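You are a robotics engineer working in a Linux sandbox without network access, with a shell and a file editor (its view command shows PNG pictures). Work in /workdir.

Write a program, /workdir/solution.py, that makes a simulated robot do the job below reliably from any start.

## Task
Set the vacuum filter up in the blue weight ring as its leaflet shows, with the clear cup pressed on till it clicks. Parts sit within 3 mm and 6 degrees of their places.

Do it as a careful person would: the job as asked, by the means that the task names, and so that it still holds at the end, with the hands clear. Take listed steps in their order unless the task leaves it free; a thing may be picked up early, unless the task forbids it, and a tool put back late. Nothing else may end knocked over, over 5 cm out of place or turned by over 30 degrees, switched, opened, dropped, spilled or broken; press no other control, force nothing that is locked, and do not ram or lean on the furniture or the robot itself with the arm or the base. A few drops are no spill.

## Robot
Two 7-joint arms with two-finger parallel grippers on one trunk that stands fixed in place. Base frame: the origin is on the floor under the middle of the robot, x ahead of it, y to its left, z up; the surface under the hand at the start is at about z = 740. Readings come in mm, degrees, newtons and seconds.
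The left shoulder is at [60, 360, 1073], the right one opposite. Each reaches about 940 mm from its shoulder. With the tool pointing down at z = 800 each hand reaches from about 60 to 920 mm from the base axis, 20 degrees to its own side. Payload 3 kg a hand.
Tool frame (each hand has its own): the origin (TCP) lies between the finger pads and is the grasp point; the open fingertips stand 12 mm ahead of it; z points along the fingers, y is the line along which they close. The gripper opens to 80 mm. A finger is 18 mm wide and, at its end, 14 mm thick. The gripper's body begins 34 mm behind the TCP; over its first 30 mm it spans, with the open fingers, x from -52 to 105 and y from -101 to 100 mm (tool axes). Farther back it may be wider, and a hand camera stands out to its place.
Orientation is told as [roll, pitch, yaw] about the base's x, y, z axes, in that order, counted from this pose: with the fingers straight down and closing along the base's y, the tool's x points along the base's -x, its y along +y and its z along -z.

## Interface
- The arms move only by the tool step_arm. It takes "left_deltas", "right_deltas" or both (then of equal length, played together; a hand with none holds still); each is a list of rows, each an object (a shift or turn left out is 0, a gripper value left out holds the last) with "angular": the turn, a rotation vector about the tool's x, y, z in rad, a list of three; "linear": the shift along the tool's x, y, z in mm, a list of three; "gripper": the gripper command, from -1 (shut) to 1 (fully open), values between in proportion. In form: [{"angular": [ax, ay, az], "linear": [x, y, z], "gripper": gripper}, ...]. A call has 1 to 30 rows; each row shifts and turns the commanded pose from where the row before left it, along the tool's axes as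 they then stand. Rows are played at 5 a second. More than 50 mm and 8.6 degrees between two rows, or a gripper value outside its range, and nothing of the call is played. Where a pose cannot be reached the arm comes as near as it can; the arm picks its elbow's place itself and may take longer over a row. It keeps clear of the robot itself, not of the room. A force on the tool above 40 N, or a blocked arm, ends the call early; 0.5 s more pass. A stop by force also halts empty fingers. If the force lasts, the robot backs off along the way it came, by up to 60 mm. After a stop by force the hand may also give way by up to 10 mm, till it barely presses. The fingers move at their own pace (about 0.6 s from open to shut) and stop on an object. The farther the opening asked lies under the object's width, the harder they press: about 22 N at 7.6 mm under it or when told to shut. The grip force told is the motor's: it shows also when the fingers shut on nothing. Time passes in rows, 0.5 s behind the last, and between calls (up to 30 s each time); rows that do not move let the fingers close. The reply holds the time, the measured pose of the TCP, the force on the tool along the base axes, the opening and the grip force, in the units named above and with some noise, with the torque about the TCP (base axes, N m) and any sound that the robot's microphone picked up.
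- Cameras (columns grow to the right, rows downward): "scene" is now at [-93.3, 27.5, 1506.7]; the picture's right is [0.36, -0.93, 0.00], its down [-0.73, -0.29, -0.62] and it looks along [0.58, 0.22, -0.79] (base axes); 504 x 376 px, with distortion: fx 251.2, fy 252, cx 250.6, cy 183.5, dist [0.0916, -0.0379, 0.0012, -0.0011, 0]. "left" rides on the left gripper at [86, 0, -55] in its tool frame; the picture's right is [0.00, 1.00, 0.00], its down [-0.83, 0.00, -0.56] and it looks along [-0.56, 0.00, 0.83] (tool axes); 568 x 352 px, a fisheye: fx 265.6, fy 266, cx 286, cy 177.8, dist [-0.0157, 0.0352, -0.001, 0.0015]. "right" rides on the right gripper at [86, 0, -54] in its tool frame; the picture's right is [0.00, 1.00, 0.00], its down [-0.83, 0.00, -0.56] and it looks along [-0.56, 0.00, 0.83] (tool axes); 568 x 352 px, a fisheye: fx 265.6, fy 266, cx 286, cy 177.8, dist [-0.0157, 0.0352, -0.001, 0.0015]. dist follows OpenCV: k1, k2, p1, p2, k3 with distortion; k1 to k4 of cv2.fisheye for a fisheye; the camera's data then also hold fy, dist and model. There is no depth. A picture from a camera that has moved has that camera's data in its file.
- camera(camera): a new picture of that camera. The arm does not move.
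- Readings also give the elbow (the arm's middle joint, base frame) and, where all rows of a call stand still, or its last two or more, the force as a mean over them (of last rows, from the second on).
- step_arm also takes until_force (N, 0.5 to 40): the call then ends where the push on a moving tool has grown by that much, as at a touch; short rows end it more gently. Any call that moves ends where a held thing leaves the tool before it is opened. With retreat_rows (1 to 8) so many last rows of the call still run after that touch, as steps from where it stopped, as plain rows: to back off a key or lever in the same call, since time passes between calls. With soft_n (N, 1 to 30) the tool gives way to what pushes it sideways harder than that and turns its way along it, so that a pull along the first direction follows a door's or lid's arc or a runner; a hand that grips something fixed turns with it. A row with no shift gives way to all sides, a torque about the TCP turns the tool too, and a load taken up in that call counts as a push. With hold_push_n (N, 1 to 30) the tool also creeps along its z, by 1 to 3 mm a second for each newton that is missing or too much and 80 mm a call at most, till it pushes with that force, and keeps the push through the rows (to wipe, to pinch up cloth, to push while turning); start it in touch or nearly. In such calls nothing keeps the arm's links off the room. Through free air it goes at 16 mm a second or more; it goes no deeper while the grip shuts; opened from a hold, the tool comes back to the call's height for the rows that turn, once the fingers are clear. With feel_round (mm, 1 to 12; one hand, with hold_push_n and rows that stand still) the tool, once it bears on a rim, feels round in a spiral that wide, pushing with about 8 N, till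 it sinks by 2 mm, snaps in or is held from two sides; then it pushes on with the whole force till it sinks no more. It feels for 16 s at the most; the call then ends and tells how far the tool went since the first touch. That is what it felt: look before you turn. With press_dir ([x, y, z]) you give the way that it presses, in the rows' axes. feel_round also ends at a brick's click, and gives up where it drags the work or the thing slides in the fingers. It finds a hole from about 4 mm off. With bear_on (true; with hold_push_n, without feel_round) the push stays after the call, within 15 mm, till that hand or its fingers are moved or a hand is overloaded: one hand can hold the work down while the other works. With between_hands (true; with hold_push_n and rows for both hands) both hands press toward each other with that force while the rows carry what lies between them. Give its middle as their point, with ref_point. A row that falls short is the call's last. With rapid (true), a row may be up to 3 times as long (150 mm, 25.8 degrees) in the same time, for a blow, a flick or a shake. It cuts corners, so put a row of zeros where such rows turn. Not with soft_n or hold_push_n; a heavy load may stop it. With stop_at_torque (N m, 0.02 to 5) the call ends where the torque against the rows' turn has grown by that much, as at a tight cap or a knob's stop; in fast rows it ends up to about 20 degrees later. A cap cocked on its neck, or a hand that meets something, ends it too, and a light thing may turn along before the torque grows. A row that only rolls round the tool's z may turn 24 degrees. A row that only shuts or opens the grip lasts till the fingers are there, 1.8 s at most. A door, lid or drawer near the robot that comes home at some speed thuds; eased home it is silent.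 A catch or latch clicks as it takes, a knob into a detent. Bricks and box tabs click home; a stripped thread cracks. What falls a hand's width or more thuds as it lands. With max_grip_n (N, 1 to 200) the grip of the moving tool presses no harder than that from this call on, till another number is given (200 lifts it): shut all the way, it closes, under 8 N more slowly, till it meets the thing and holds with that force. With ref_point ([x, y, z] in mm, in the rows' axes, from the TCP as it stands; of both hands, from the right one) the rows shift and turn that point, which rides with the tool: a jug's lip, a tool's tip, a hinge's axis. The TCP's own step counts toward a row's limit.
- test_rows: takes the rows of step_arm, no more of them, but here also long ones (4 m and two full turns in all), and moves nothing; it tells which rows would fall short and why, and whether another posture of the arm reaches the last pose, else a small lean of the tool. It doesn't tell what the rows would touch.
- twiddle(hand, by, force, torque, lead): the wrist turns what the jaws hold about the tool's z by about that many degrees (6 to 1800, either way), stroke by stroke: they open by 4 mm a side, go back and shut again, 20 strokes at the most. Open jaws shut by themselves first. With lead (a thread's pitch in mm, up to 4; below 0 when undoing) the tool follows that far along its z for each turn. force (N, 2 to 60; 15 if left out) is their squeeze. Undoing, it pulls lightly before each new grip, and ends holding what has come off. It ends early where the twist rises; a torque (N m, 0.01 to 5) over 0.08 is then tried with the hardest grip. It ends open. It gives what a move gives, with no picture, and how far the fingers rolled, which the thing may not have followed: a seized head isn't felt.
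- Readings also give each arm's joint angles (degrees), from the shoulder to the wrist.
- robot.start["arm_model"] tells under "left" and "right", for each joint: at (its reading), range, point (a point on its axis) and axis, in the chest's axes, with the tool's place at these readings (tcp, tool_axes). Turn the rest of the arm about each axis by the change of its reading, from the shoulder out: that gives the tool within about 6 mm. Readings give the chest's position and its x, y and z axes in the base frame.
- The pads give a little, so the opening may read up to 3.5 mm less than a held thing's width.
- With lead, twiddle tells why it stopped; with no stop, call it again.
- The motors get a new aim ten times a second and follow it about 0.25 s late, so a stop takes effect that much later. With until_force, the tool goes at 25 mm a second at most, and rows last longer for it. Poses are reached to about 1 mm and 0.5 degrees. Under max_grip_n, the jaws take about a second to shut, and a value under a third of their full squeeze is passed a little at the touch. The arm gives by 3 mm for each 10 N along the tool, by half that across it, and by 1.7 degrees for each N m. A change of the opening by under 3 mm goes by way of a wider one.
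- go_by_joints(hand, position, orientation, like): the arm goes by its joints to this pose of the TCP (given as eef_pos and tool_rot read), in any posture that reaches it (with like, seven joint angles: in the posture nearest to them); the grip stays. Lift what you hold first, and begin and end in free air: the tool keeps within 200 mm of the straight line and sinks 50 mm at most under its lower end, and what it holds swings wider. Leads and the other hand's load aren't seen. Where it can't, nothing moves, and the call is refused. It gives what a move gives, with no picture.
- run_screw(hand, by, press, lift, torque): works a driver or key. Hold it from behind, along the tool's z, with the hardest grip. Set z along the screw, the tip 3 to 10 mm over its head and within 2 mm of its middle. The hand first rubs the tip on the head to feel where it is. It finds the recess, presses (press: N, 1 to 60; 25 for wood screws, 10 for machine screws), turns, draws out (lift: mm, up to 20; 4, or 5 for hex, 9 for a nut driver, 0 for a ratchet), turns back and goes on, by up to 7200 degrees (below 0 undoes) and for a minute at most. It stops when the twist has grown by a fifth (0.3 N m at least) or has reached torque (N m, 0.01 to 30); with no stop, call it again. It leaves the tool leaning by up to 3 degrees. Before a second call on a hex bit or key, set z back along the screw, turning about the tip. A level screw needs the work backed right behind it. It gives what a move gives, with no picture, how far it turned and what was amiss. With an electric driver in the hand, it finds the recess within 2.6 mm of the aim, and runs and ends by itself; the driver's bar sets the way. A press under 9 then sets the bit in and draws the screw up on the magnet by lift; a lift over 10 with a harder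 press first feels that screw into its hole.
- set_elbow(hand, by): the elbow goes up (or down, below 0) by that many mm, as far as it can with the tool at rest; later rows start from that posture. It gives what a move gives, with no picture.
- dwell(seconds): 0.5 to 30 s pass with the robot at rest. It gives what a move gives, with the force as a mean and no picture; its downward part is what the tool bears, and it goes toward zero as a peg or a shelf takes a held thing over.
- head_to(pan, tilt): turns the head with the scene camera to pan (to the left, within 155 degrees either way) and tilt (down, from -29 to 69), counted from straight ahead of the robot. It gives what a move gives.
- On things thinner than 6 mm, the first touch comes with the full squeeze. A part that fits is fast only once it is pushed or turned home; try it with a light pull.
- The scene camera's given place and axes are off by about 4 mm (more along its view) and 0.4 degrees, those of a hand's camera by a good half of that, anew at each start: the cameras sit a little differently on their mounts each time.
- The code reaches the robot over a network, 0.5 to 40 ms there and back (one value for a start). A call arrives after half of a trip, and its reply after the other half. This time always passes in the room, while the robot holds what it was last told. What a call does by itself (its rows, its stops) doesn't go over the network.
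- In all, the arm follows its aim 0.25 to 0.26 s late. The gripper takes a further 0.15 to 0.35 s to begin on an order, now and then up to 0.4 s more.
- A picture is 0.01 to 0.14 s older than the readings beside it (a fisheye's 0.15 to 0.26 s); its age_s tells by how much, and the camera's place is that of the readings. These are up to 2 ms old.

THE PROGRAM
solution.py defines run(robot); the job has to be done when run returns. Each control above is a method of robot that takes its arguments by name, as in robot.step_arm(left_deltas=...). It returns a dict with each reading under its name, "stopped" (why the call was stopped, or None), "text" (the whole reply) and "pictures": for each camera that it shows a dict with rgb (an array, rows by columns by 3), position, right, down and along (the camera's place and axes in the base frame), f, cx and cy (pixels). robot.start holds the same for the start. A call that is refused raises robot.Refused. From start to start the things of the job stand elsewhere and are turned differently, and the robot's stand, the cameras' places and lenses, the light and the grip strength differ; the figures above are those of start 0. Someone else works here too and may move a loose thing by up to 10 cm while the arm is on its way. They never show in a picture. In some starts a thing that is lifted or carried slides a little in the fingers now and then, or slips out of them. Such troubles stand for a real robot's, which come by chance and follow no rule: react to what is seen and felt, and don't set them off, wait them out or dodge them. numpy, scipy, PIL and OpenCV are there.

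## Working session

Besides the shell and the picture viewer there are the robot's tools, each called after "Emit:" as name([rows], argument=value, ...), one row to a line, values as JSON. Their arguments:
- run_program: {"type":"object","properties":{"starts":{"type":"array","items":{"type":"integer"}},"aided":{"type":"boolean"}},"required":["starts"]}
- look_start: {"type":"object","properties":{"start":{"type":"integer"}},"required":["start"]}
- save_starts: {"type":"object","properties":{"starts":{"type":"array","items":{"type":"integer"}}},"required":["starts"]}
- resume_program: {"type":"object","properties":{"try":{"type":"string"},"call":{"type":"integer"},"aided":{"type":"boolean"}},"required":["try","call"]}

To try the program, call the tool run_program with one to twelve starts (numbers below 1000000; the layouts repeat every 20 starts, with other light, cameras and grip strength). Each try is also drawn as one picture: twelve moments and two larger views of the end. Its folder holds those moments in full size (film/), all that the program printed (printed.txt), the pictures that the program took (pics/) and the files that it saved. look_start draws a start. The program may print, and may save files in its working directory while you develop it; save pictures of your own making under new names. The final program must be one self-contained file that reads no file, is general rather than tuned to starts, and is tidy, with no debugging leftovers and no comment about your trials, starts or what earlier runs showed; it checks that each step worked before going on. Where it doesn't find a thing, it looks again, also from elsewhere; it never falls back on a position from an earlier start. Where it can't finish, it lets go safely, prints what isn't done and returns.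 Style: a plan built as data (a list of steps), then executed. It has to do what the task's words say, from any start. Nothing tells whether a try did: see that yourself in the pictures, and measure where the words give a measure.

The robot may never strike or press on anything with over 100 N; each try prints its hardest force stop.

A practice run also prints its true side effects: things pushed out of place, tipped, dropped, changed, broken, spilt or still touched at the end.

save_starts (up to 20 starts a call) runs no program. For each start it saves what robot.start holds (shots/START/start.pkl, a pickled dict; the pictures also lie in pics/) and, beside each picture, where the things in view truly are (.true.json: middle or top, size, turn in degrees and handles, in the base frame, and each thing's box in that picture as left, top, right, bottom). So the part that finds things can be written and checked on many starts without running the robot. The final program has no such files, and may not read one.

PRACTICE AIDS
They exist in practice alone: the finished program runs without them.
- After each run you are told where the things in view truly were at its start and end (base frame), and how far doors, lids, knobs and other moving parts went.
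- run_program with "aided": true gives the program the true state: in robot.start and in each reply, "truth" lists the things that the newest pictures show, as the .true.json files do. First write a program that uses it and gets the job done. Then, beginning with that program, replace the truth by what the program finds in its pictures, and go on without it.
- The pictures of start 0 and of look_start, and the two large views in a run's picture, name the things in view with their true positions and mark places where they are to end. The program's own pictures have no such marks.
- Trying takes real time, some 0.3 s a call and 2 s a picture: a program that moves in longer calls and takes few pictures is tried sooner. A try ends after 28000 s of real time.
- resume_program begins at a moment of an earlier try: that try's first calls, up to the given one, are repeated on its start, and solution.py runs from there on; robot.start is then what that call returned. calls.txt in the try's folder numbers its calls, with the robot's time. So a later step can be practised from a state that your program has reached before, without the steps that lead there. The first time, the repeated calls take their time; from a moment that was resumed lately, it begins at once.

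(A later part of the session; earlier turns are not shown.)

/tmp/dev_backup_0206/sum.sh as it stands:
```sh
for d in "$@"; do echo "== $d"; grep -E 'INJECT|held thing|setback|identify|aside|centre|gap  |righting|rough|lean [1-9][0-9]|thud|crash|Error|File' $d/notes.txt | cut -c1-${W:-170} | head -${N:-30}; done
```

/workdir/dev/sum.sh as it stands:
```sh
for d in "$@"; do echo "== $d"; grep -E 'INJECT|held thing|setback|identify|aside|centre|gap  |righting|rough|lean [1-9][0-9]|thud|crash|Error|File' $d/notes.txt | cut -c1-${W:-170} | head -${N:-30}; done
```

Emit:
run_program(starts=[200,201,202,203,204,205,206,207,208,209])

```text
start 200: the program ran to its end; ended at 637 s after 378 calls; force stops 0; side effects: none; picture: runs/035_start200/film.png
truly, at the start (base frame, mm): flask weight ring middle [508.0, 156.0, 753.0], turned -25.0 degrees; side-arm flask middle [679.0, 49.0, 792.0], turned -92.0 degrees; rubber bung middle [430.0, 353.0, 751.0], turned -78.0 degrees; funnel base middle [625.0, -52.0, 776.0], turned -91.0 degrees; sieve plate middle [547.0, -50.0, 792.0], turned -91.0 degrees; filter disc middle [472.0, -49.0, 793.0], turned -91.0 degrees; funnel lid middle [366.0, 199.0, 753.0], turned 107.0 degrees; funnel cup middle [653.0, 155.0, 774.0], turned 59.0 degrees; funnel stand middle [547.0, -50.0, 765.0], turned -91.0 degrees; tails jar middle [520.0, -175.0, 761.0], turned -90.0 degrees; main jar middle [490.0, -255.0, 761.0], turned -90.0 degrees; exhaust poppet middle [526.0, 430.0, 757.0], turned -90.0 degrees; pump vane middle [575.0, 430.0, 771.0], turned -90.0 degrees; shipping label middle [615.0, -300.0, 815.0], turned -90.0 degrees; pump vane middle [622.0, 430.0, 771.0], turned -90.0 degrees; drive coupling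 middle [495.0, 540.0, 750.0], turned -90.0 degrees
truly, at the end (base frame, mm): flask weight ring middle [508.0, 156.0, 753.0], turned -25.0 degrees; side-arm flask middle [508.0, 155.0, 800.0], turned -92.0 degrees; rubber bung middle [508.0, 157.0, 849.0], turned -98.0 degrees; funnel base middle [508.0, 157.0, 861.0], turned -82.0 degrees; filter disc middle [507.0, 156.0, 891.0], turned -73.0 degrees; funnel lid middle [508.0, 157.0, 956.0], turned 117.0 degrees; funnel cup middle [508.0, 157.0, 916.0], turned 50.0 degrees; brown carton left bottom flap middle [428.0, -495.0, 748.0], turned to 0.0 degrees (shut 90.0, open 0.0); exhaust cap middle [430.0, 560.0, 755.0], turned -90.0 degrees; brown carton front bottom flap middle [424.0, -525.0, 742.0], turned to 0.0 degrees (shut 90.0, open 0.0); drive coupling middle [495.0, 540.0, 750.0], turned -90.0 degrees; brown carton left wall middle [515.0, -495.0, 748.0], turned to 2.0 degrees (shut 90.0, open 0.0); exhaust poppet middle [526.0, 430.0, 757.0], turned -90.0 degrees; inlet strainer middle [430.0, 640.0, 752.0], turned -90.0 degrees; brown carton middle [515.0, -525.0, 742.0], turned -90.0 degrees; brass thumb nut middle [495.0, 605.0, 748.0], turned -90.0 degrees
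truly, parts that move: brown carton left bottom flap turns from 90 (shut) to 0 (open) degrees: 0 at the start, 0 to 0 on the way, 0 at the end; brown carton front bottom flap turns from 90 (shut) to 0 (open) degrees: 0 at the start, 0 to 0 on the way, 0 at the end; brown carton left wall turns from 90 (shut) to 0 (open) degrees: 2 at the start, 2 to 2 on the way, 2 at the end; brown carton back bottom flap turns from 90 (shut) to 0 (open) degrees: 0 at the start, 0 to 0 on the way, 0 at the end; brown carton back wall turns from 90 (shut) to 0 (open) degrees: 178 at the start, 178 to 178 on the way, 178 at the end
Setback: the filter disc does not sit right
Setback: the cup is no longer where it was
The vacuum filter is set up.

start 201: the program ran to its end; ended at 482 s after 302 calls; force stops 0; side effects: none; picture: runs/035_start201/film.png
truly, at the start (base frame, mm): flask weight ring middle [515.0, -54.0, 753.0], turned 176.0 degrees; side-arm flask middle [415.0, 103.0, 792.0], turned -68.0 degrees; rubber bung middle [311.0, -136.0, 751.0], turned 44.0 degrees; funnel base middle [589.0, -205.0, 776.0], turned -73.0 degrees; sieve plate middle [515.0, -228.0, 792.0], turned -73.0 degrees; filter disc middle [443.0, -251.0, 793.0], turned -73.0 degrees; funnel lid middle [340.0, 205.0, 753.0], turned 132.0 degrees; funnel cup middle [332.0, -44.0, 774.0], turned -104.0 degrees; slotted rotor middle [574.0, 280.0, 782.0], turned -90.0 degrees; shipping label middle [515.0, -450.0, 815.0], turned -90.0 degrees; funnel stand middle [515.0, -228.0, 765.0], turned -73.0 degrees; pump vane middle [522.0, 280.0, 771.0], turned -90.0 degrees; pump vane middle [475.0, 280.0, 771.0], turned -90.0 degrees; vacuum filter leaflet middle [777.0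, -33.0, 873.0], turned -87.0 degrees; label feeder middle [541.0, -450.0, 777.0], turned -90.0 degrees; rotor stand middle [500.0, 280.0, 753.0], turned -90.0 degrees
truly, at the end (base frame, mm): flask weight ring middle [515.0, -54.0, 753.0], turned 176.0 degrees; side-arm flask middle [516.0, -56.0, 800.0], turned -78.0 degrees; rubber bung middle [515.0, -54.0, 849.0], turned -18.0 degrees; funnel base middle [515.0, -54.0, 861.0], turned -63.0 degrees; sieve plate middle [516.0, -54.0, 886.0], turned -72.0 degrees; filter disc middle [515.0, -53.0, 891.0], turned -2.0 degrees; funnel lid middle [514.0, -55.0, 956.0], turned 132.0 degrees; funnel cup middle [515.0, -54.0, 916.0], turned -114.0 degrees; shipping label middle [515.0, -450.0, 815.0], turned -90.0 degrees; heads jar middle [390.0, -485.0, 761.0], turned -90.0 degrees; brass thumb nut middle [395.0, 515.0, 748.0], turned -90.0 degrees; inlet strainer middle [330.0, 490.0, 752.0], turned -90.0 degrees; main jar middle [390.0, -405.0, 761.0], turned -90.0 degrees; brass thumb nut middle [395.0, 455.0, 748.0], turned -90.0 degrees; exhaust cap middle [330.0, 410.0, 755.0], turned -90.0 degrees; cold pack middle [305.0, -440.0, 751.0], turned -90.0 degrees
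truly, parts that move: brown carton left wall turns from 90 (shut) to 0 (open) degrees: 2 at the start, 2 to 2 on the way, 2 at the end; brown carton left bottom flap turns from 90 (shut) to 0 (open) degrees: 0 at the start, 0 to 0 on the way, 0 at the end
The vacuum filter is set up.

start 202: the program ran to its end; ended at 564 s after 337 calls; force stops 0; side effects: none; picture: runs/035_start202/film.png
truly, at the start (base frame, mm): flask weight ring middle [514.0, 44.0, 753.0], turned 161.0 degrees; side-arm flask middle [653.0, 114.0, 792.0], turned 119.0 degrees; rubber bung middle [446.0, 236.0, 751.0], turned 96.0 degrees; funnel base middle [620.0, -134.0, 776.0], turned -89.0 degrees; sieve plate middle [542.0, -135.0, 792.0], turned -89.0 degrees; filter disc middle [467.0, -136.0, 793.0], turned -89.0 degrees; funnel lid middle [388.0, -143.0, 753.0], turned 91.0 degrees; funnel cup middle [339.0, 29.0, 774.0], turned 29.0 degrees; tails jar middle [470.0, -275.0, 761.0], turned -90.0 degrees; slotted rotor middle [624.0, 330.0, 782.0], turned -90.0 degrees; pump vane middle [572.0, 330.0, 771.0], turned -90.0 degrees; funnel stand middle [542.0, -135.0, 765.0], turned -89.0 degrees; shipping label middle [565.0, -400.0, 815.0], turned -90.0 degrees; pump vane middle [525.0, 330.0, 771.0], turned -90.0 degrees; main jar middle [440.0, -355.0, 761.0], turned -90.0 degrees; rotor stand middle [550.0, 330.0, 753.0], turned -90.0 degrees
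truly, at the end (base frame, mm): flask weight ring middle [514.0, 44.0, 753.0], turned 161.0 degrees; side-arm flask middle [513.0, 47.0, 800.0], turned 109.0 degrees; rubber bung middle [514.0, 44.0, 849.0], turned 34.0 degrees; funnel base middle [514.0, 44.0, 861.0], turned -88.0 degrees; filter disc middle [514.0, 43.0, 891.0], turned -68.0 degrees; funnel lid middle [513.0, 44.0, 956.0], turned 81.0 degrees; funnel cup middle [514.0, 44.0, 916.0], turned 39.0 degrees; exhaust cap middle [380.0, 460.0, 755.0], turned -90.0 degrees; inlet strainer middle [380.0, 540.0, 752.0], turned -90.0 degrees; heads jar middle [440.0, -435.0, 761.0], turned -90.0 degrees; brass thumb nut middle [445.0, 505.0, 748.0], turned -90.0 degrees; shipping label middle [565.0, -400.0, 815.0], turned -90.0 degrees; drive coupling middle [445.0, 440.0, 750.0], turned -90.0 degrees; brass thumb nut middle [445.0, 565.0, 748.0], turned -90.0 degrees; brown carton left bottom flap middle [378.0, -595.0, 748.0], turned to 0.0 degrees (shut 90.0, open 0.0); cold pack middle [355.0, -390.0, 751.0], turned -90.0 degrees
truly, parts that move: brown carton left bottom flap turns from 90 (shut) to 0 (open) degrees: 0 at the start, 0 to 0 on the way, 0 at the end; brown carton left wall turns from 90 (shut) to 0 (open) degrees: 2 at the start, 2 to 2 on the way, 2 at the end; brown carton front bottom flap turns from 90 (shut) to 0 (open) degrees: 0 at the start, 0 to 0 on the way, 0 at the end
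Setback: the right hand has lost what it held
The vacuum filter is set up.

start 203: the program ran to its end; ended at 573 s after 336 calls; force stops 0; side effects: none; picture: runs/035_start203/film.png
truly, at the start (base frame, mm): flask weight ring middle [542.0, -41.0, 753.0], turned -71.0 degrees; side-arm flask middle [427.0, 104.0, 792.0], turned 29.0 degrees; rubber bung middle [421.0, -87.0, 751.0], turned -22.0 degrees; funnel base middle [592.0, -214.0, 776.0], turned -98.0 degrees; sieve plate middle [515.0, -203.0, 792.0], turned -98.0 degrees; filter disc middle [441.0, -193.0, 793.0], turned -98.0 degrees; funnel lid middle [320.0, 135.0, 753.0], turned -162.0 degrees; funnel cup middle [318.0, -93.0, 774.0], turned 64.0 degrees; shipping label middle [515.0, -450.0, 815.0], turned -90.0 degrees; slotted rotor middle [574.0, 280.0, 782.0], turned -90.0 degrees; pump vane middle [522.0, 280.0, 771.0], turned -90.0 degrees; label feeder middle [541.0, -450.0, 777.0], turned -90.0 degrees; pump vane middle [475.0, 280.0, 771.0], turned -90.0 degrees; funnel stand middle [515.0, -203.0, 765.0], turned -98.0 degrees; rotor stand middle [500.0, 280.0, 753.0], turned -90.0 degrees; exhaust poppet middle [426.0, 280.0, 757.0], turned -90.0 degrees
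truly, at the end (base frame, mm): flask weight ring middle [542.0, -41.0, 753.0], turned -71.0 degrees; side-arm flask middle [544.0, -41.0, 800.0], turned 18.0 degrees; rubber bung middle [542.0, -42.0, 849.0], turned -23.0 degrees; funnel base middle [542.0, -42.0, 861.0], turned -88.0 degrees; filter disc middle [542.0, -42.0, 891.0], turned -67.0 degrees; funnel lid middle [542.0, -41.0, 956.0], turned -172.0 degrees; funnel cup middle [542.0, -42.0, 916.0], turned 74.0 degrees; shipping label middle [515.0, -450.0, 815.0], turned -90.0 degrees; heads jar middle [390.0, -485.0, 761.0], turned -90.0 degrees; brass thumb nut middle [395.0, 515.0, 748.0], turned -90.0 degrees; inlet strainer middle [330.0, 490.0, 752.0], turned -90.0 degrees; main jar middle [390.0, -405.0, 761.0], turned -90.0 degrees; brass thumb nut middle [395.0, 455.0, 748.0], turned -90.0 degrees; exhaust cap middle [330.0, 410.0, 755.0], turned -90.0 degrees; cold pack middle [305.0, -440.0, 751.0], turned -90.0 degrees; pump block middle [490.0, 470.0, 775.0], turned -90.0 degrees
truly, parts that move: brown carton left wall turns from 90 (shut) to 0 (open) degrees: 2 at the start, 2 to 2 on the way, 2 at the end; brown carton left bottom flap turns from 90 (shut) to 0 (open) degrees: 0 at the start, 0 to 0 on the way, 0 at the end
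Setback: the cup is no longer where it was
The vacuum filter is set up.

start 204: the program ran to its end; ended at 490 s after 301 calls; force stops 0; side effects: none; picture: runs/035_start204/film.png
truly, at the start (base frame, mm): flask weight ring middle [316.0, 45.0, 753.0], turned -24.0 degrees; side-arm flask middle [486.0, 38.0, 792.0], turned 51.0 degrees; rubber bung middle [286.0, -118.0, 751.0], turned -86.0 degrees; funnel base middle [585.0, -111.0, 776.0], turned -84.0 degrees; sieve plate middle [508.0, -119.0, 792.0], turned -84.0 degrees; filter disc middle [433.0, -128.0, 793.0], turned -84.0 degrees; funnel lid middle [360.0, 211.0, 753.0], turned 94.0 degrees; funnel cup middle [619.0, 93.0, 774.0], turned 44.0 degrees; slotted rotor middle [574.0, 330.0, 782.0], turned -90.0 degrees; pump vane middle [522.0, 330.0, 771.0], turned -90.0 degrees; shipping label middle [515.0, -400.0, 815.0], turned -90.0 degrees; pump vane middle [475.0, 330.0, 771.0], turned -90.0 degrees; rotor stand middle [500.0, 330.0, 753.0], turned -90.0 degrees; tails jar middle [420.0, -275.0, 761.0], turned -90.0 degrees; funnel stand middle [508.0, -119.0, 765.0], turned -84.0 degrees; label feeder middle [541.0, -400.0, 777.0], turned -90.0 degrees
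truly, at the end (base frame, mm): flask weight ring middle [316.0, 45.0, 753.0], turned -24.0 degrees; side-arm flask middle [317.0, 48.0, 800.0], turned 61.0 degrees; funnel base middle [315.0, 45.0, 861.0], turned -74.0 degrees; filter disc middle [315.0, 45.0, 891.0], turned -54.0 degrees; funnel lid middle [315.0, 45.0, 956.0], turned 94.0 degrees; funnel cup middle [315.0, 45.0, 916.0], turned 34.0 degrees; shipping label middle [515.0, -400.0, 815.0], turned -90.0 degrees; heads jar middle [390.0, -435.0, 761.0], turned -90.0 degrees; exhaust cap middle [330.0, 460.0, 755.0], turned -90.0 degrees; brass thumb nut middle [395.0, 505.0, 748.0], turned -90.0 degrees; inlet strainer middle [330.0, 540.0, 752.0], turned -90.0 degrees; drive coupling middle [395.0, 440.0, 750.0], turned -90.0 degrees; brass thumb nut middle [395.0, 565.0, 748.0], turned -90.0 degrees; pump block middle [490.0, 520.0, 775.0], turned -90.0 degrees; brown carton left wall middle [415.0, -595.0, 748.0], turned to 2.0 degrees (shut 90.0, open 0.0); brown carton left bottom flap middle [328.0, -595.0, 748.0], turned to 0.0 degrees (shut 90.0, open 0.0)
truly, parts that move: brown carton left wall turns from 90 (shut) to 0 (open) degrees: 2 at the start, 2 to 2 on the way, 2 at the end; brown carton left bottom flap turns from 90 (shut) to 0 (open) degrees: 0 at the start, 0 to 0 on the way, 0 at the end; brown carton front bottom flap turns from 90 (shut) to 0 (open) degrees: 0 at the start, 0 to 0 on the way, 0 at the end
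The vacuum filter is set up.

start 205: the program ran to its end; ended at 568 s after 341 calls; force stops 0; side effects: none; picture: runs/035_start205/film.png
truly, at the start (base frame, mm): flask weight ring middle [434.0, -119.0, 753.0], turned 11.0 degrees; side-arm flask middle [576.0, -68.0, 792.0], turned 144.0 degrees; rubber bung middle [287.0, -148.0, 751.0], turned 5.0 degrees; funnel base middle [592.0, -287.0, 776.0], turned -99.0 degrees; sieve plate middle [515.0, -275.0, 792.0], turned -99.0 degrees; filter disc middle [441.0, -263.0, 793.0], turned -99.0 degrees; funnel lid middle [311.0, 207.0, 753.0], turned -125.0 degrees; funnel cup middle [393.0, 68.0, 774.0], turned -92.0 degrees; funnel stand middle [515.0, -275.0, 765.0], turned -99.0 degrees; tails jar middle [420.0, -375.0, 761.0], turned -90.0 degrees; shipping label middle [515.0, -500.0, 815.0], turned -90.0 degrees; pump vane middle [475.0, 230.0, 771.0], turned -90.0 degrees; exhaust poppet middle [426.0, 230.0, 757.0], turned -90.0 degrees; pump vane middle [522.0, 230.0, 771.0], turned -90.0 degrees; main jar middle [390.0, -455.0, 761.0], turned -90.0 degrees; label feeder middle [541.0, -500.0, 777.0], turned -90.0 degrees
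truly, at the end (base frame, mm): flask weight ring middle [434.0, -119.0, 753.0], turned 11.0 degrees; side-arm flask middle [431.0, -118.0, 800.0], turned 145.0 degrees; rubber bung middle [434.0, -119.0, 849.0], turned -8.0 degrees; funnel base middle [434.0, -120.0, 861.0], turned -79.0 degrees; filter disc middle [433.0, -120.0, 891.0], turned -107.0 degrees; funnel lid middle [433.0, -119.0, 956.0], turned -125.0 degrees; funnel cup middle [434.0, -120.0, 916.0], turned -103.0 degrees; shipping label middle [515.0, -500.0, 815.0], turned -90.0 degrees; heads jar middle [390.0, -535.0, 761.0], turned -90.0 degrees; main jar middle [390.0, -455.0, 761.0], turned -90.0 degrees; brass thumb nut middle [395.0, 465.0, 748.0], turned -90.0 degrees; cold pack middle [305.0, -490.0, 751.0], turned -90.0 degrees; inlet strainer middle [330.0, 440.0, 752.0], turned -90.0 degrees; tails jar middle [420.0, -375.0, 761.0], turned -90.0 degrees; label feeder middle [541.0, -500.0, 777.0], turned -90.0 degrees; brass thumb nut middle [395.0, 405.0, 748.0], turned -90.0 degrees
truly, parts that move: brown carton left wall turns from 90 (shut) to 0 (open) degrees: 2 at the start, 2 to 2 on the way, 2 at the end; brown carton left bottom flap turns from 90 (shut) to 0 (open) degrees: 0 at the start, 0 to 0 on the way, 0 at the end
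Setback: the flask is no longer where it was
The vacuum filter is set up.

start 206: the program ran to its end; ended at 537 s after 328 calls; force stops 0; side effects: none; picture: runs/035_start206/film.png
truly, at the start (base frame, mm): flask weight ring middle [615.0, -116.0, 753.0], turned -98.0 degrees; side-arm flask middle [491.0, -196.0, 792.0], turned 82.0 degrees; rubber bung middle [735.0, -180.0, 751.0], turned 161.0 degrees; funnel base middle [753.0, -292.0, 776.0], turned -96.0 degrees; sieve plate middle [676.0, -284.0, 792.0], turned -96.0 degrees; filter disc middle [601.0, -275.0, 793.0], turned -96.0 degrees; funnel lid middle [533.0, 54.0, 753.0], turned -136.0 degrees; funnel cup middle [747.0, -18.0, 774.0], turned -97.0 degrees; tails jar middle [570.0, -375.0, 761.0], turned -90.0 degrees; main jar middle [540.0, -455.0, 761.0], turned -90.0 degrees; shipping label middle [665.0, -500.0, 815.0], turned -90.0 degrees; pump vane middle [625.0, 230.0, 771.0], turned -90.0 degrees; heads jar middle [540.0, -535.0, 761.0], turned -90.0 degrees; cold pack middle [455.0, -490.0, 751.0], turned -90.0 degrees; exhaust poppet middle [576.0, 230.0, 757.0], turned -90.0 degrees; pump vane middle [672.0, 230.0, 771.0], turned -90.0 degrees
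truly, at the end (base frame, mm): flask weight ring middle [615.0, -116.0, 753.0], turned -98.0 degrees; side-arm flask middle [615.0, -114.0, 800.0], turned 81.0 degrees; rubber bung middle [615.0, -116.0, 849.0], turned 101.0 degrees; funnel base middle [615.0, -116.0, 861.0], turned -88.0 degrees; sieve plate middle [614.0, -115.0, 886.0], turned -87.0 degrees; filter disc middle [615.0, -115.0, 891.0], turned -41.0 degrees; funnel lid middle [615.0, -116.0, 956.0], turned -145.0 degrees; funnel cup middle [615.0, -116.0, 916.0], turned -96.0 degrees; cold pack middle [455.0, -490.0, 751.0], turned -90.0 degrees; inlet strainer middle [480.0, 440.0, 752.0], turned -90.0 degrees; heads jar middle [540.0, -535.0, 761.0], turned -90.0 degrees; main jar middle [540.0, -455.0, 761.0], turned -90.0 degrees; exhaust cap middle [480.0, 360.0, 755.0], turned -90.0 degrees; brass thumb nut middle [545.0, 465.0, 748.0], turned -90.0 degrees; stator cover middle [520.0, 580.0, 750.0], turned -90.0 degrees; brass thumb nut middle [545.0, 405.0, 748.0], turned -90.0 degrees
truly, parts that move: brown carton left bottom flap turns from 90 (shut) to 0 (open) degrees: 0 at the start, 0 to 0 on the way, 0 at the end; brown carton front bottom flap turns from 90 (shut) to 0 (open) degrees: 0 at the start, 0 to 0 on the way, 0 at the end
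Setback: the flask is no longer where it was
The vacuum filter is set up.

start 207: the program ran to its end; ended at 706 s after 402 calls; force stops 0; side effects: none; picture: runs/035_start207/film.png
truly, at the start (base frame, mm): flask weight ring middle [609.0, 42.0, 753.0], turned -10.0 degrees; side-arm flask middle [744.0, 168.0, 792.0], turned 81.0 degrees; rubber bung middle [483.0, 148.0, 751.0], turned 13.0 degrees; funnel base middle [635.0, -128.0, 776.0], turned -92.0 degrees; sieve plate middle [557.0, -126.0, 792.0], turned -92.0 degrees; filter disc middle [482.0, -123.0, 793.0], turned -92.0 degrees; funnel lid middle [539.0, 278.0, 753.0], turned 12.0 degrees; funnel cup middle [594.0, 174.0, 774.0], turned -34.0 degrees; exhaust poppet middle [576.0, 380.0, 757.0], turned -90.0 degrees; pump vane middle [625.0, 380.0, 771.0], turned -90.0 degrees; funnel stand middle [557.0, -126.0, 765.0], turned -92.0 degrees; tails jar middle [570.0, -225.0, 761.0], turned -90.0 degrees; exhaust cap middle [480.0, 510.0, 755.0], turned -90.0 degrees; drive coupling middle [545.0, 490.0, 750.0], turned -90.0 degrees; pump vane middle [672.0, 380.0, 771.0], turned -90.0 degrees; shipping label middle [665.0, -350.0, 815.0], turned -90.0 degrees
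truly, at the end (base frame, mm): flask weight ring middle [609.0, 42.0, 753.0], turned -10.0 degrees; side-arm flask middle [610.0, 44.0, 800.0], turned 71.0 degrees; rubber bung middle [609.0, 41.0, 849.0], turned 1.0 degrees; funnel base middle [609.0, 41.0, 861.0], turned -96.0 degrees; filter disc middle [609.0, 42.0, 891.0], turned -80.0 degrees; funnel lid middle [609.0, 42.0, 956.0], turned -38.0 degrees; funnel cup middle [609.0, 41.0, 916.0], turned -39.0 degrees; exhaust cap middle [480.0, 510.0, 755.0], turned -90.0 degrees; brown carton left bottom flap middle [478.0, -545.0, 748.0], turned to 0.0 degrees (shut 90.0, open 0.0); inlet strainer middle [480.0, 590.0, 752.0], turned -90.0 degrees; brown carton front bottom flap middle [474.0, -575.0, 742.0], turned to 0.0 degrees (shut 90.0, open 0.0); drive coupling middle [545.0, 490.0, 750.0], turned -90.0 degrees; brass thumb nut middle [545.0, 555.0, 748.0], turned -90.0 degrees; cold pack middle [455.0, -340.0, 751.0], turned -90.0 degrees; heads jar middle [540.0, -385.0, 761.0], turned -90.0 degrees; brown carton left wall middle [565.0, -545.0, 748.0], turned to 2.0 degrees (shut 90.0, open 0.0)
truly, parts that move: brown carton left bottom flap turns from 90 (shut) to 0 (open) degrees: 0 at the start, 0 to 0 on the way, 0 at the end; brown carton front bottom flap turns from 90 (shut) to 0 (open) degrees: 0 at the start, 0 to 0 on the way, 0 at the end; brown carton left wall turns from 90 (shut) to 0 (open) degrees: 2 at the start, 2 to 2 on the way, 2 at the end; brown carton back bottom flap turns from 90 (shut) to 0 (open) degrees: 0 at the start, 0 to 0 on the way, 0 at the end
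Setback: the left hand has lost what it held
Setback: the left hand has lost what it held
The vacuum filter is set up.

start 208: the program ran to its end; ended at 1031 s after 554 calls; force stops 0; side effects: none; picture: runs/035_start208/film.png
truly, at the start (base frame, mm): flask weight ring middle [489.0, -50.0, 753.0], turned 165.0 degrees; side-arm flask middle [662.0, 4.0, 792.0], turned -168.0 degrees; rubber bung middle [731.0, -183.0, 751.0], turned -4.0 degrees; funnel base middle [661.0, -251.0, 776.0], turned -103.0 degrees; sieve plate middle [585.0, -233.0, 792.0], turned -103.0 degrees; filter disc middle [512.0, -216.0, 793.0], turned -103.0 degrees; funnel lid middle [512.0, 112.0, 753.0], turned -44.0 degrees; funnel cup middle [613.0, 139.0, 774.0], turned 76.0 degrees; main jar middle [540.0, -405.0, 761.0], turned -90.0 degrees; tails jar middle [570.0, -325.0, 761.0], turned -90.0 degrees; exhaust poppet middle [576.0, 280.0, 757.0], turned -90.0 degrees; cold pack middle [455.0, -440.0, 751.0], turned -90.0 degrees; pump vane middle [625.0, 280.0, 771.0], turned -90.0 degrees; funnel stand middle [585.0, -233.0, 765.0], turned -103.0 degrees; pump vane middle [672.0, 280.0, 771.0], turned -90.0 degrees; heads jar middle [540.0, -485.0, 761.0], turned -90.0 degrees
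truly, at the end (base frame, mm): flask weight ring middle [489.0, -50.0, 753.0], turned 165.0 degrees; side-arm flask middle [492.0, -52.0, 800.0], turned -26.0 degrees; rubber bung middle [489.0, -51.0, 849.0], turned 4.0 degrees; funnel base middle [489.0, -50.0, 861.0], turned -96.0 degrees; filter disc middle [489.0, -50.0, 891.0], turned -83.0 degrees; funnel lid middle [488.0, -50.0, 956.0], turned -24.0 degrees; funnel cup middle [489.0, -50.0, 916.0], turned 26.0 degrees; inlet strainer middle [480.0, 490.0, 752.0], turned -90.0 degrees; cold pack middle [455.0, -440.0, 751.0], turned -90.0 degrees; exhaust cap middle [480.0, 410.0, 755.0], turned -90.0 degrees; heads jar middle [540.0, -485.0, 761.0], turned -90.0 degrees; brass thumb nut middle [545.0, 515.0, 748.0], turned -90.0 degrees; main jar middle [540.0, -405.0, 761.0], turned -90.0 degrees; brass thumb nut middle [545.0, 455.0, 748.0], turned -90.0 degrees; brown carton left bottom flap middle [478.0, -645.0, 748.0], turned to 0.0 degrees (shut 90.0, open 0.0); drive coupling middle [545.0, 390.0, 750.0], turned -90.0 degrees
truly, parts that move: brown carton left bottom flap turns from 90 (shut) to 0 (open) degrees: 0 at the start, 0 to 0 on the way, 0 at the end; brown carton front bottom flap turns from 90 (shut) to 0 (open) degrees: 0 at the start, 0 to 0 on the way, 0 at the end; brown carton left wall turns from 90 (shut) to 0 (open) degrees: 2 at the start, 2 to 2 on the way, 2 at the end
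Setback: the flask is no longer where it was
Setback: the right hand has lost what it held
Setback: the left hand has lost what it held
The vacuum filter is set up.

start 209: the program ran to its end; ended at 438 s after 273 calls; force stops 0; side effects: none; picture: runs/035_start209/film.png
truly, at the start (base frame, mm): flask weight ring middle [570.0, 90.0, 753.0], turned -101.0 degrees; side-arm flask middle [731.0, 106.0, 792.0], turned -130.0 degrees; rubber bung middle [384.0, 271.0, 751.0], turned 166.0 degrees; funnel base middle [591.0, -61.0, 776.0], turned -61.0 degrees; sieve plate middle [523.0, -98.0, 792.0], turned -61.0 degrees; filter disc middle [457.0, -134.0, 793.0], turned -61.0 degrees; funnel lid middle [474.0, 259.0, 753.0], turned 150.0 degrees; funnel cup middle [441.0, 146.0, 774.0], turned -54.0 degrees; exhaust poppet middle [526.0, 380.0, 757.0], turned -90.0 degrees; funnel stand middle [523.0, -98.0, 765.0], turned -61.0 degrees; pump vane middle [575.0, 380.0, 771.0], turned -90.0 degrees; exhaust cap middle [430.0, 510.0, 755.0], turned -90.0 degrees; drive coupling middle [495.0, 490.0, 750.0], turned -90.0 degrees; pump vane middle [622.0, 380.0, 771.0], turned -90.0 degrees; rotor stand middle [600.0, 380.0, 753.0], turned -90.0 degrees; tails jar middle [520.0, -225.0, 761.0], turned -90.0 degrees
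truly, at the end (base frame, mm): flask weight ring middle [570.0, 90.0, 753.0], turned -101.0 degrees; side-arm flask middle [569.0, 89.0, 800.0], turned -130.0 degrees; rubber bung middle [570.0, 90.0, 849.0], turned 168.0 degrees; funnel base middle [570.0, 90.0, 861.0], turned -71.0 degrees; filter disc middle [570.0, 89.0, 891.0], turned -51.0 degrees; funnel lid middle [570.0, 90.0, 956.0], turned 120.0 degrees; funnel cup middle [570.0, 90.0, 916.0], turned -54.0 degrees; exhaust cap middle [430.0, 510.0, 755.0], turned -90.0 degrees; brown carton left bottom flap middle [428.0, -545.0, 748.0], turned to 0.0 degrees (shut 90.0, open 0.0); inlet strainer middle [430.0, 590.0, 752.0], turned -90.0 degrees; drive coupling middle [495.0, 490.0, 750.0], turned -90.0 degrees; brown carton front bottom flap middle [424.0, -575.0, 742.0], turned to 0.0 degrees (shut 90.0, open 0.0); brass thumb nut middle [495.0, 555.0, 748.0], turned -90.0 degrees; heads jar middle [490.0, -385.0, 761.0], turned -90.0 degrees; brown carton left wall middle [515.0, -545.0, 748.0], turned to 2.0 degrees (shut 90.0, open 0.0); brass thumb nut middle [495.0, 615.0, 748.0], turned -90.0 degrees
truly, parts that move: brown carton left bottom flap turns from 90 (shut) to 0 (open) degrees: 0 at the start, 0 to 0 on the way, 0 at the end; brown carton front bottom flap turns from 90 (shut) to 0 (open) degrees: 0 at the start, 0 to 0 on the way, 0 at the end; brown carton left wall turns from 90 (shut) to 0 (open) degrees: 2 at the start, 2 to 2 on the way, 2 at the end
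The vacuum filter is set up.
```

```bash
cd /workdir; N=24 W=165 sh dev/sum.sh runs/035_start20[0278]; grep -n -B8 -A8 'does not sit' runs/035_start200/notes.txt | cut -c1-170
```

```text
== runs/035_start200
  90 v17  grasp    bung        direct_holds left cost 4.7 [ 0. 10. 20.] lean 10 35.5
 232 v35  setback              the filter disc does not sit right
 258 v40  identify filter disc sup 0.76/321 foot [505.5 156.5 888.7] tilt 4.9 at [506.5 157.1] share 0.79
 270 v42  setback              the cup is no longer where it was
 309 v50  identify cup         sup 0.74/975 foot [709.8 233.5 740. ] tilt 0.0 at [712.6 235.1] share 0.85
== runs/035_start202
  94 v17  grasp    bung        direct_holds left cost 7.1 [  0. -10.  90.] lean 10 35.5
   [call 145 t 241] [] stopped in row 7 (right hand): the held thing left the tool; the comma [380.2, 500.2, 1080.1] [620.2, -134.9, 849.4]
 145 v23  setback              the right hand has lost what it held
 184 v31  identify funnel base sup 0.75/808 foot [ 620.  -133.7  746. ] tilt 0.0 at [ 620.4 -132.2] share 0.36
== runs/035_start207
 125 v21  grasp    funnel base direct_holds right cost 4.9 [ 0. 10. 20.] lean 10 58.5
   [call 247 t 390] ['heard: thud'] stopped in row 8 (left hand): the held thing left the tool; the comman [594.7, 174.6, 968.5] [378.6, -501.2, 1079.4]
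 247 v37  setback              the left hand has lost what it held
 286 v45  identify cup         sup 0.59/1136 foot [680.5 233.1 771.5] tilt 96.0 at [734.9 269.7] share 0.95
 287 v45  grasp    cup         righting_holds left cost 62.9 [   0.    4. -146.] lean 100 48.5
   [call 300 t 506] [] stopped in row 4 (left hand): the held thing left the tool; the comman [719.9, 258.9, 804.6] [378.5, -501.1, 1079.5]
 300 v47  setback              the left hand has lost what it held
 339 v55  identify cup         sup 0.59/1128 foot [686.8 236.2 771.5] tilt 96.0 at [733.8 269.2] share 0.95
 340 v55  grasp    cup         righting_holds left cost 71.6 [-0. 26. 35.] lean 70 48.5
== runs/035_start208
  64 v14  setback              the flask is no longer where it was
 103 v22  identify flask       sup 0.52/947 foot [712.4 -20.1 740. ] tilt 0.0 at [713.8 -18.2] share 0.90
   [call 125 t 234] [] stopped in row 3 (right hand): the held thing left the tool; the comma [379.7, 500.2, 1080.4] [713.3, -20.0, 888.1]
 125 v24  setback              the right hand has lost what it held
 164 v32  identify flask       sup 0.50/1108 foot [711.6 -70.9 774.4] tilt 101.0 at [720.7 -80.1] share 0.89
 165 v32  grasp    flask       righting_holds right cost 98.0 [  0.  39. 139.] lean 140 65.5
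 185 v34  aside    flask       [630.5 -15.1 776. ] tilt 90 [  0.  50. 180.] 105.63091122841409
 217 v40  identify flask       sup 0.43/1128 foot [632.2  -9.4 774.4] tilt 101.0 at [652.2  -6.2] share 0.91
 218 v40  grasp    flask       righting_holds right cost 27.8 [   0.  -21. -179.] lean 80 65.5
 235 v42  aside    flask       [673.8 -42.7 766.3] tilt 30 [   0.   50. -100.] 21.59589879547281
 267 v48  identify flask       sup 0.58/946 foot [675.4 -39.  740. ] tilt 0.0 at [676.9 -37.9] share 0.90
 304 v52  grasp    bung        direct_holds right cost 14.6 [ 0. 10. 20.] lean 10 35.5
 340 v56  grasp    funnel base direct_holds right cost 4.6 [ 0. 10. 10.] lean 10 58.5
   [call 480 t 886] [] stopped in row 8 (left hand): the held thing left the tool; the comman [509.6, 114.0, 958.5] [379.3, -504.1, 1080.3]
 480 v74  setback              the left hand has lost what it held
 519 v82  identify lid         sup 0.99/453 foot [515.3 107.  740. ] tilt 0.0 at [517.1 106.4] share 1.00
36- 201 v30  look     filter disc sup 0.87/139 foot [470.9 -48.  790. ] tilt 0.0
37- 204 v31  look     filter disc sup 0.92/142 foot [471.1 -47.9 790. ] tilt 0.0
38- 214 v32  slid     filter disc sup 0.91/75 foot [508.8 158.2 920.6] tilt 0.2 by [0.  0.  0.5]
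39- 214 v32  free     filter disc sup 0.97/75 foot [508.8 158.9 920.4] tilt 0.9 by [-0.   0.7 -0.2] 
40- 214 v32  target   funnel base sup 0.63/258 foot [506.5 157.1 831. ] tilt 0.0
41- 219 v32  down     filter disc off [0.6 0.2 0.9] True clicks 0 force [0.4, 0.0, 0.5]
42- 223 v33  placed   filter disc sup 0.90/143 foot [506.6 156.8 888.3] tilt 6.0 off [ 0.4 -0.1  0.3]
43- 232 v35  placed   filter disc sup 0.77/271 foot [506.1 156.8 888.9] tilt 6.2 off [-0.7 -0.1  0.9]
44: 232 v35  setback              the filter disc does not sit right
45- 245 v37  ring     weight ring sup 0.83/302 foot [507.6 156.1 740. ] tilt 0.0
46- 245 v37  placed   sieve       sup 0.74/137 foot [506.2 156.4 886.3] tilt 5.0 off [-0.2 -0.6  2.3]
47- 258 v40  identify filter disc sup 0.76/321 foot [505.5 156.5 888.7] tilt 4.9 at [506.5 157.1] share 0.79
48- 262 v40  grasp    cup         direct_holds left cost 5.2 [  -0.   -0. -150.] lean 0 48.5
49- 267 v41  look     cup         sup 0.89/332 foot [652.4 154.6 740. ] tilt 0.0
50- 270 v42  look     cup         sup 0.04/412 foot [646.6 155.2 740. ] tilt 0.0
51- 270 v42  setback              the cup is no longer where it was
52- 283 v44  ring     weight ring sup 0.95/290 foot [507.9 156.3 740. ] tilt 0.0
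```

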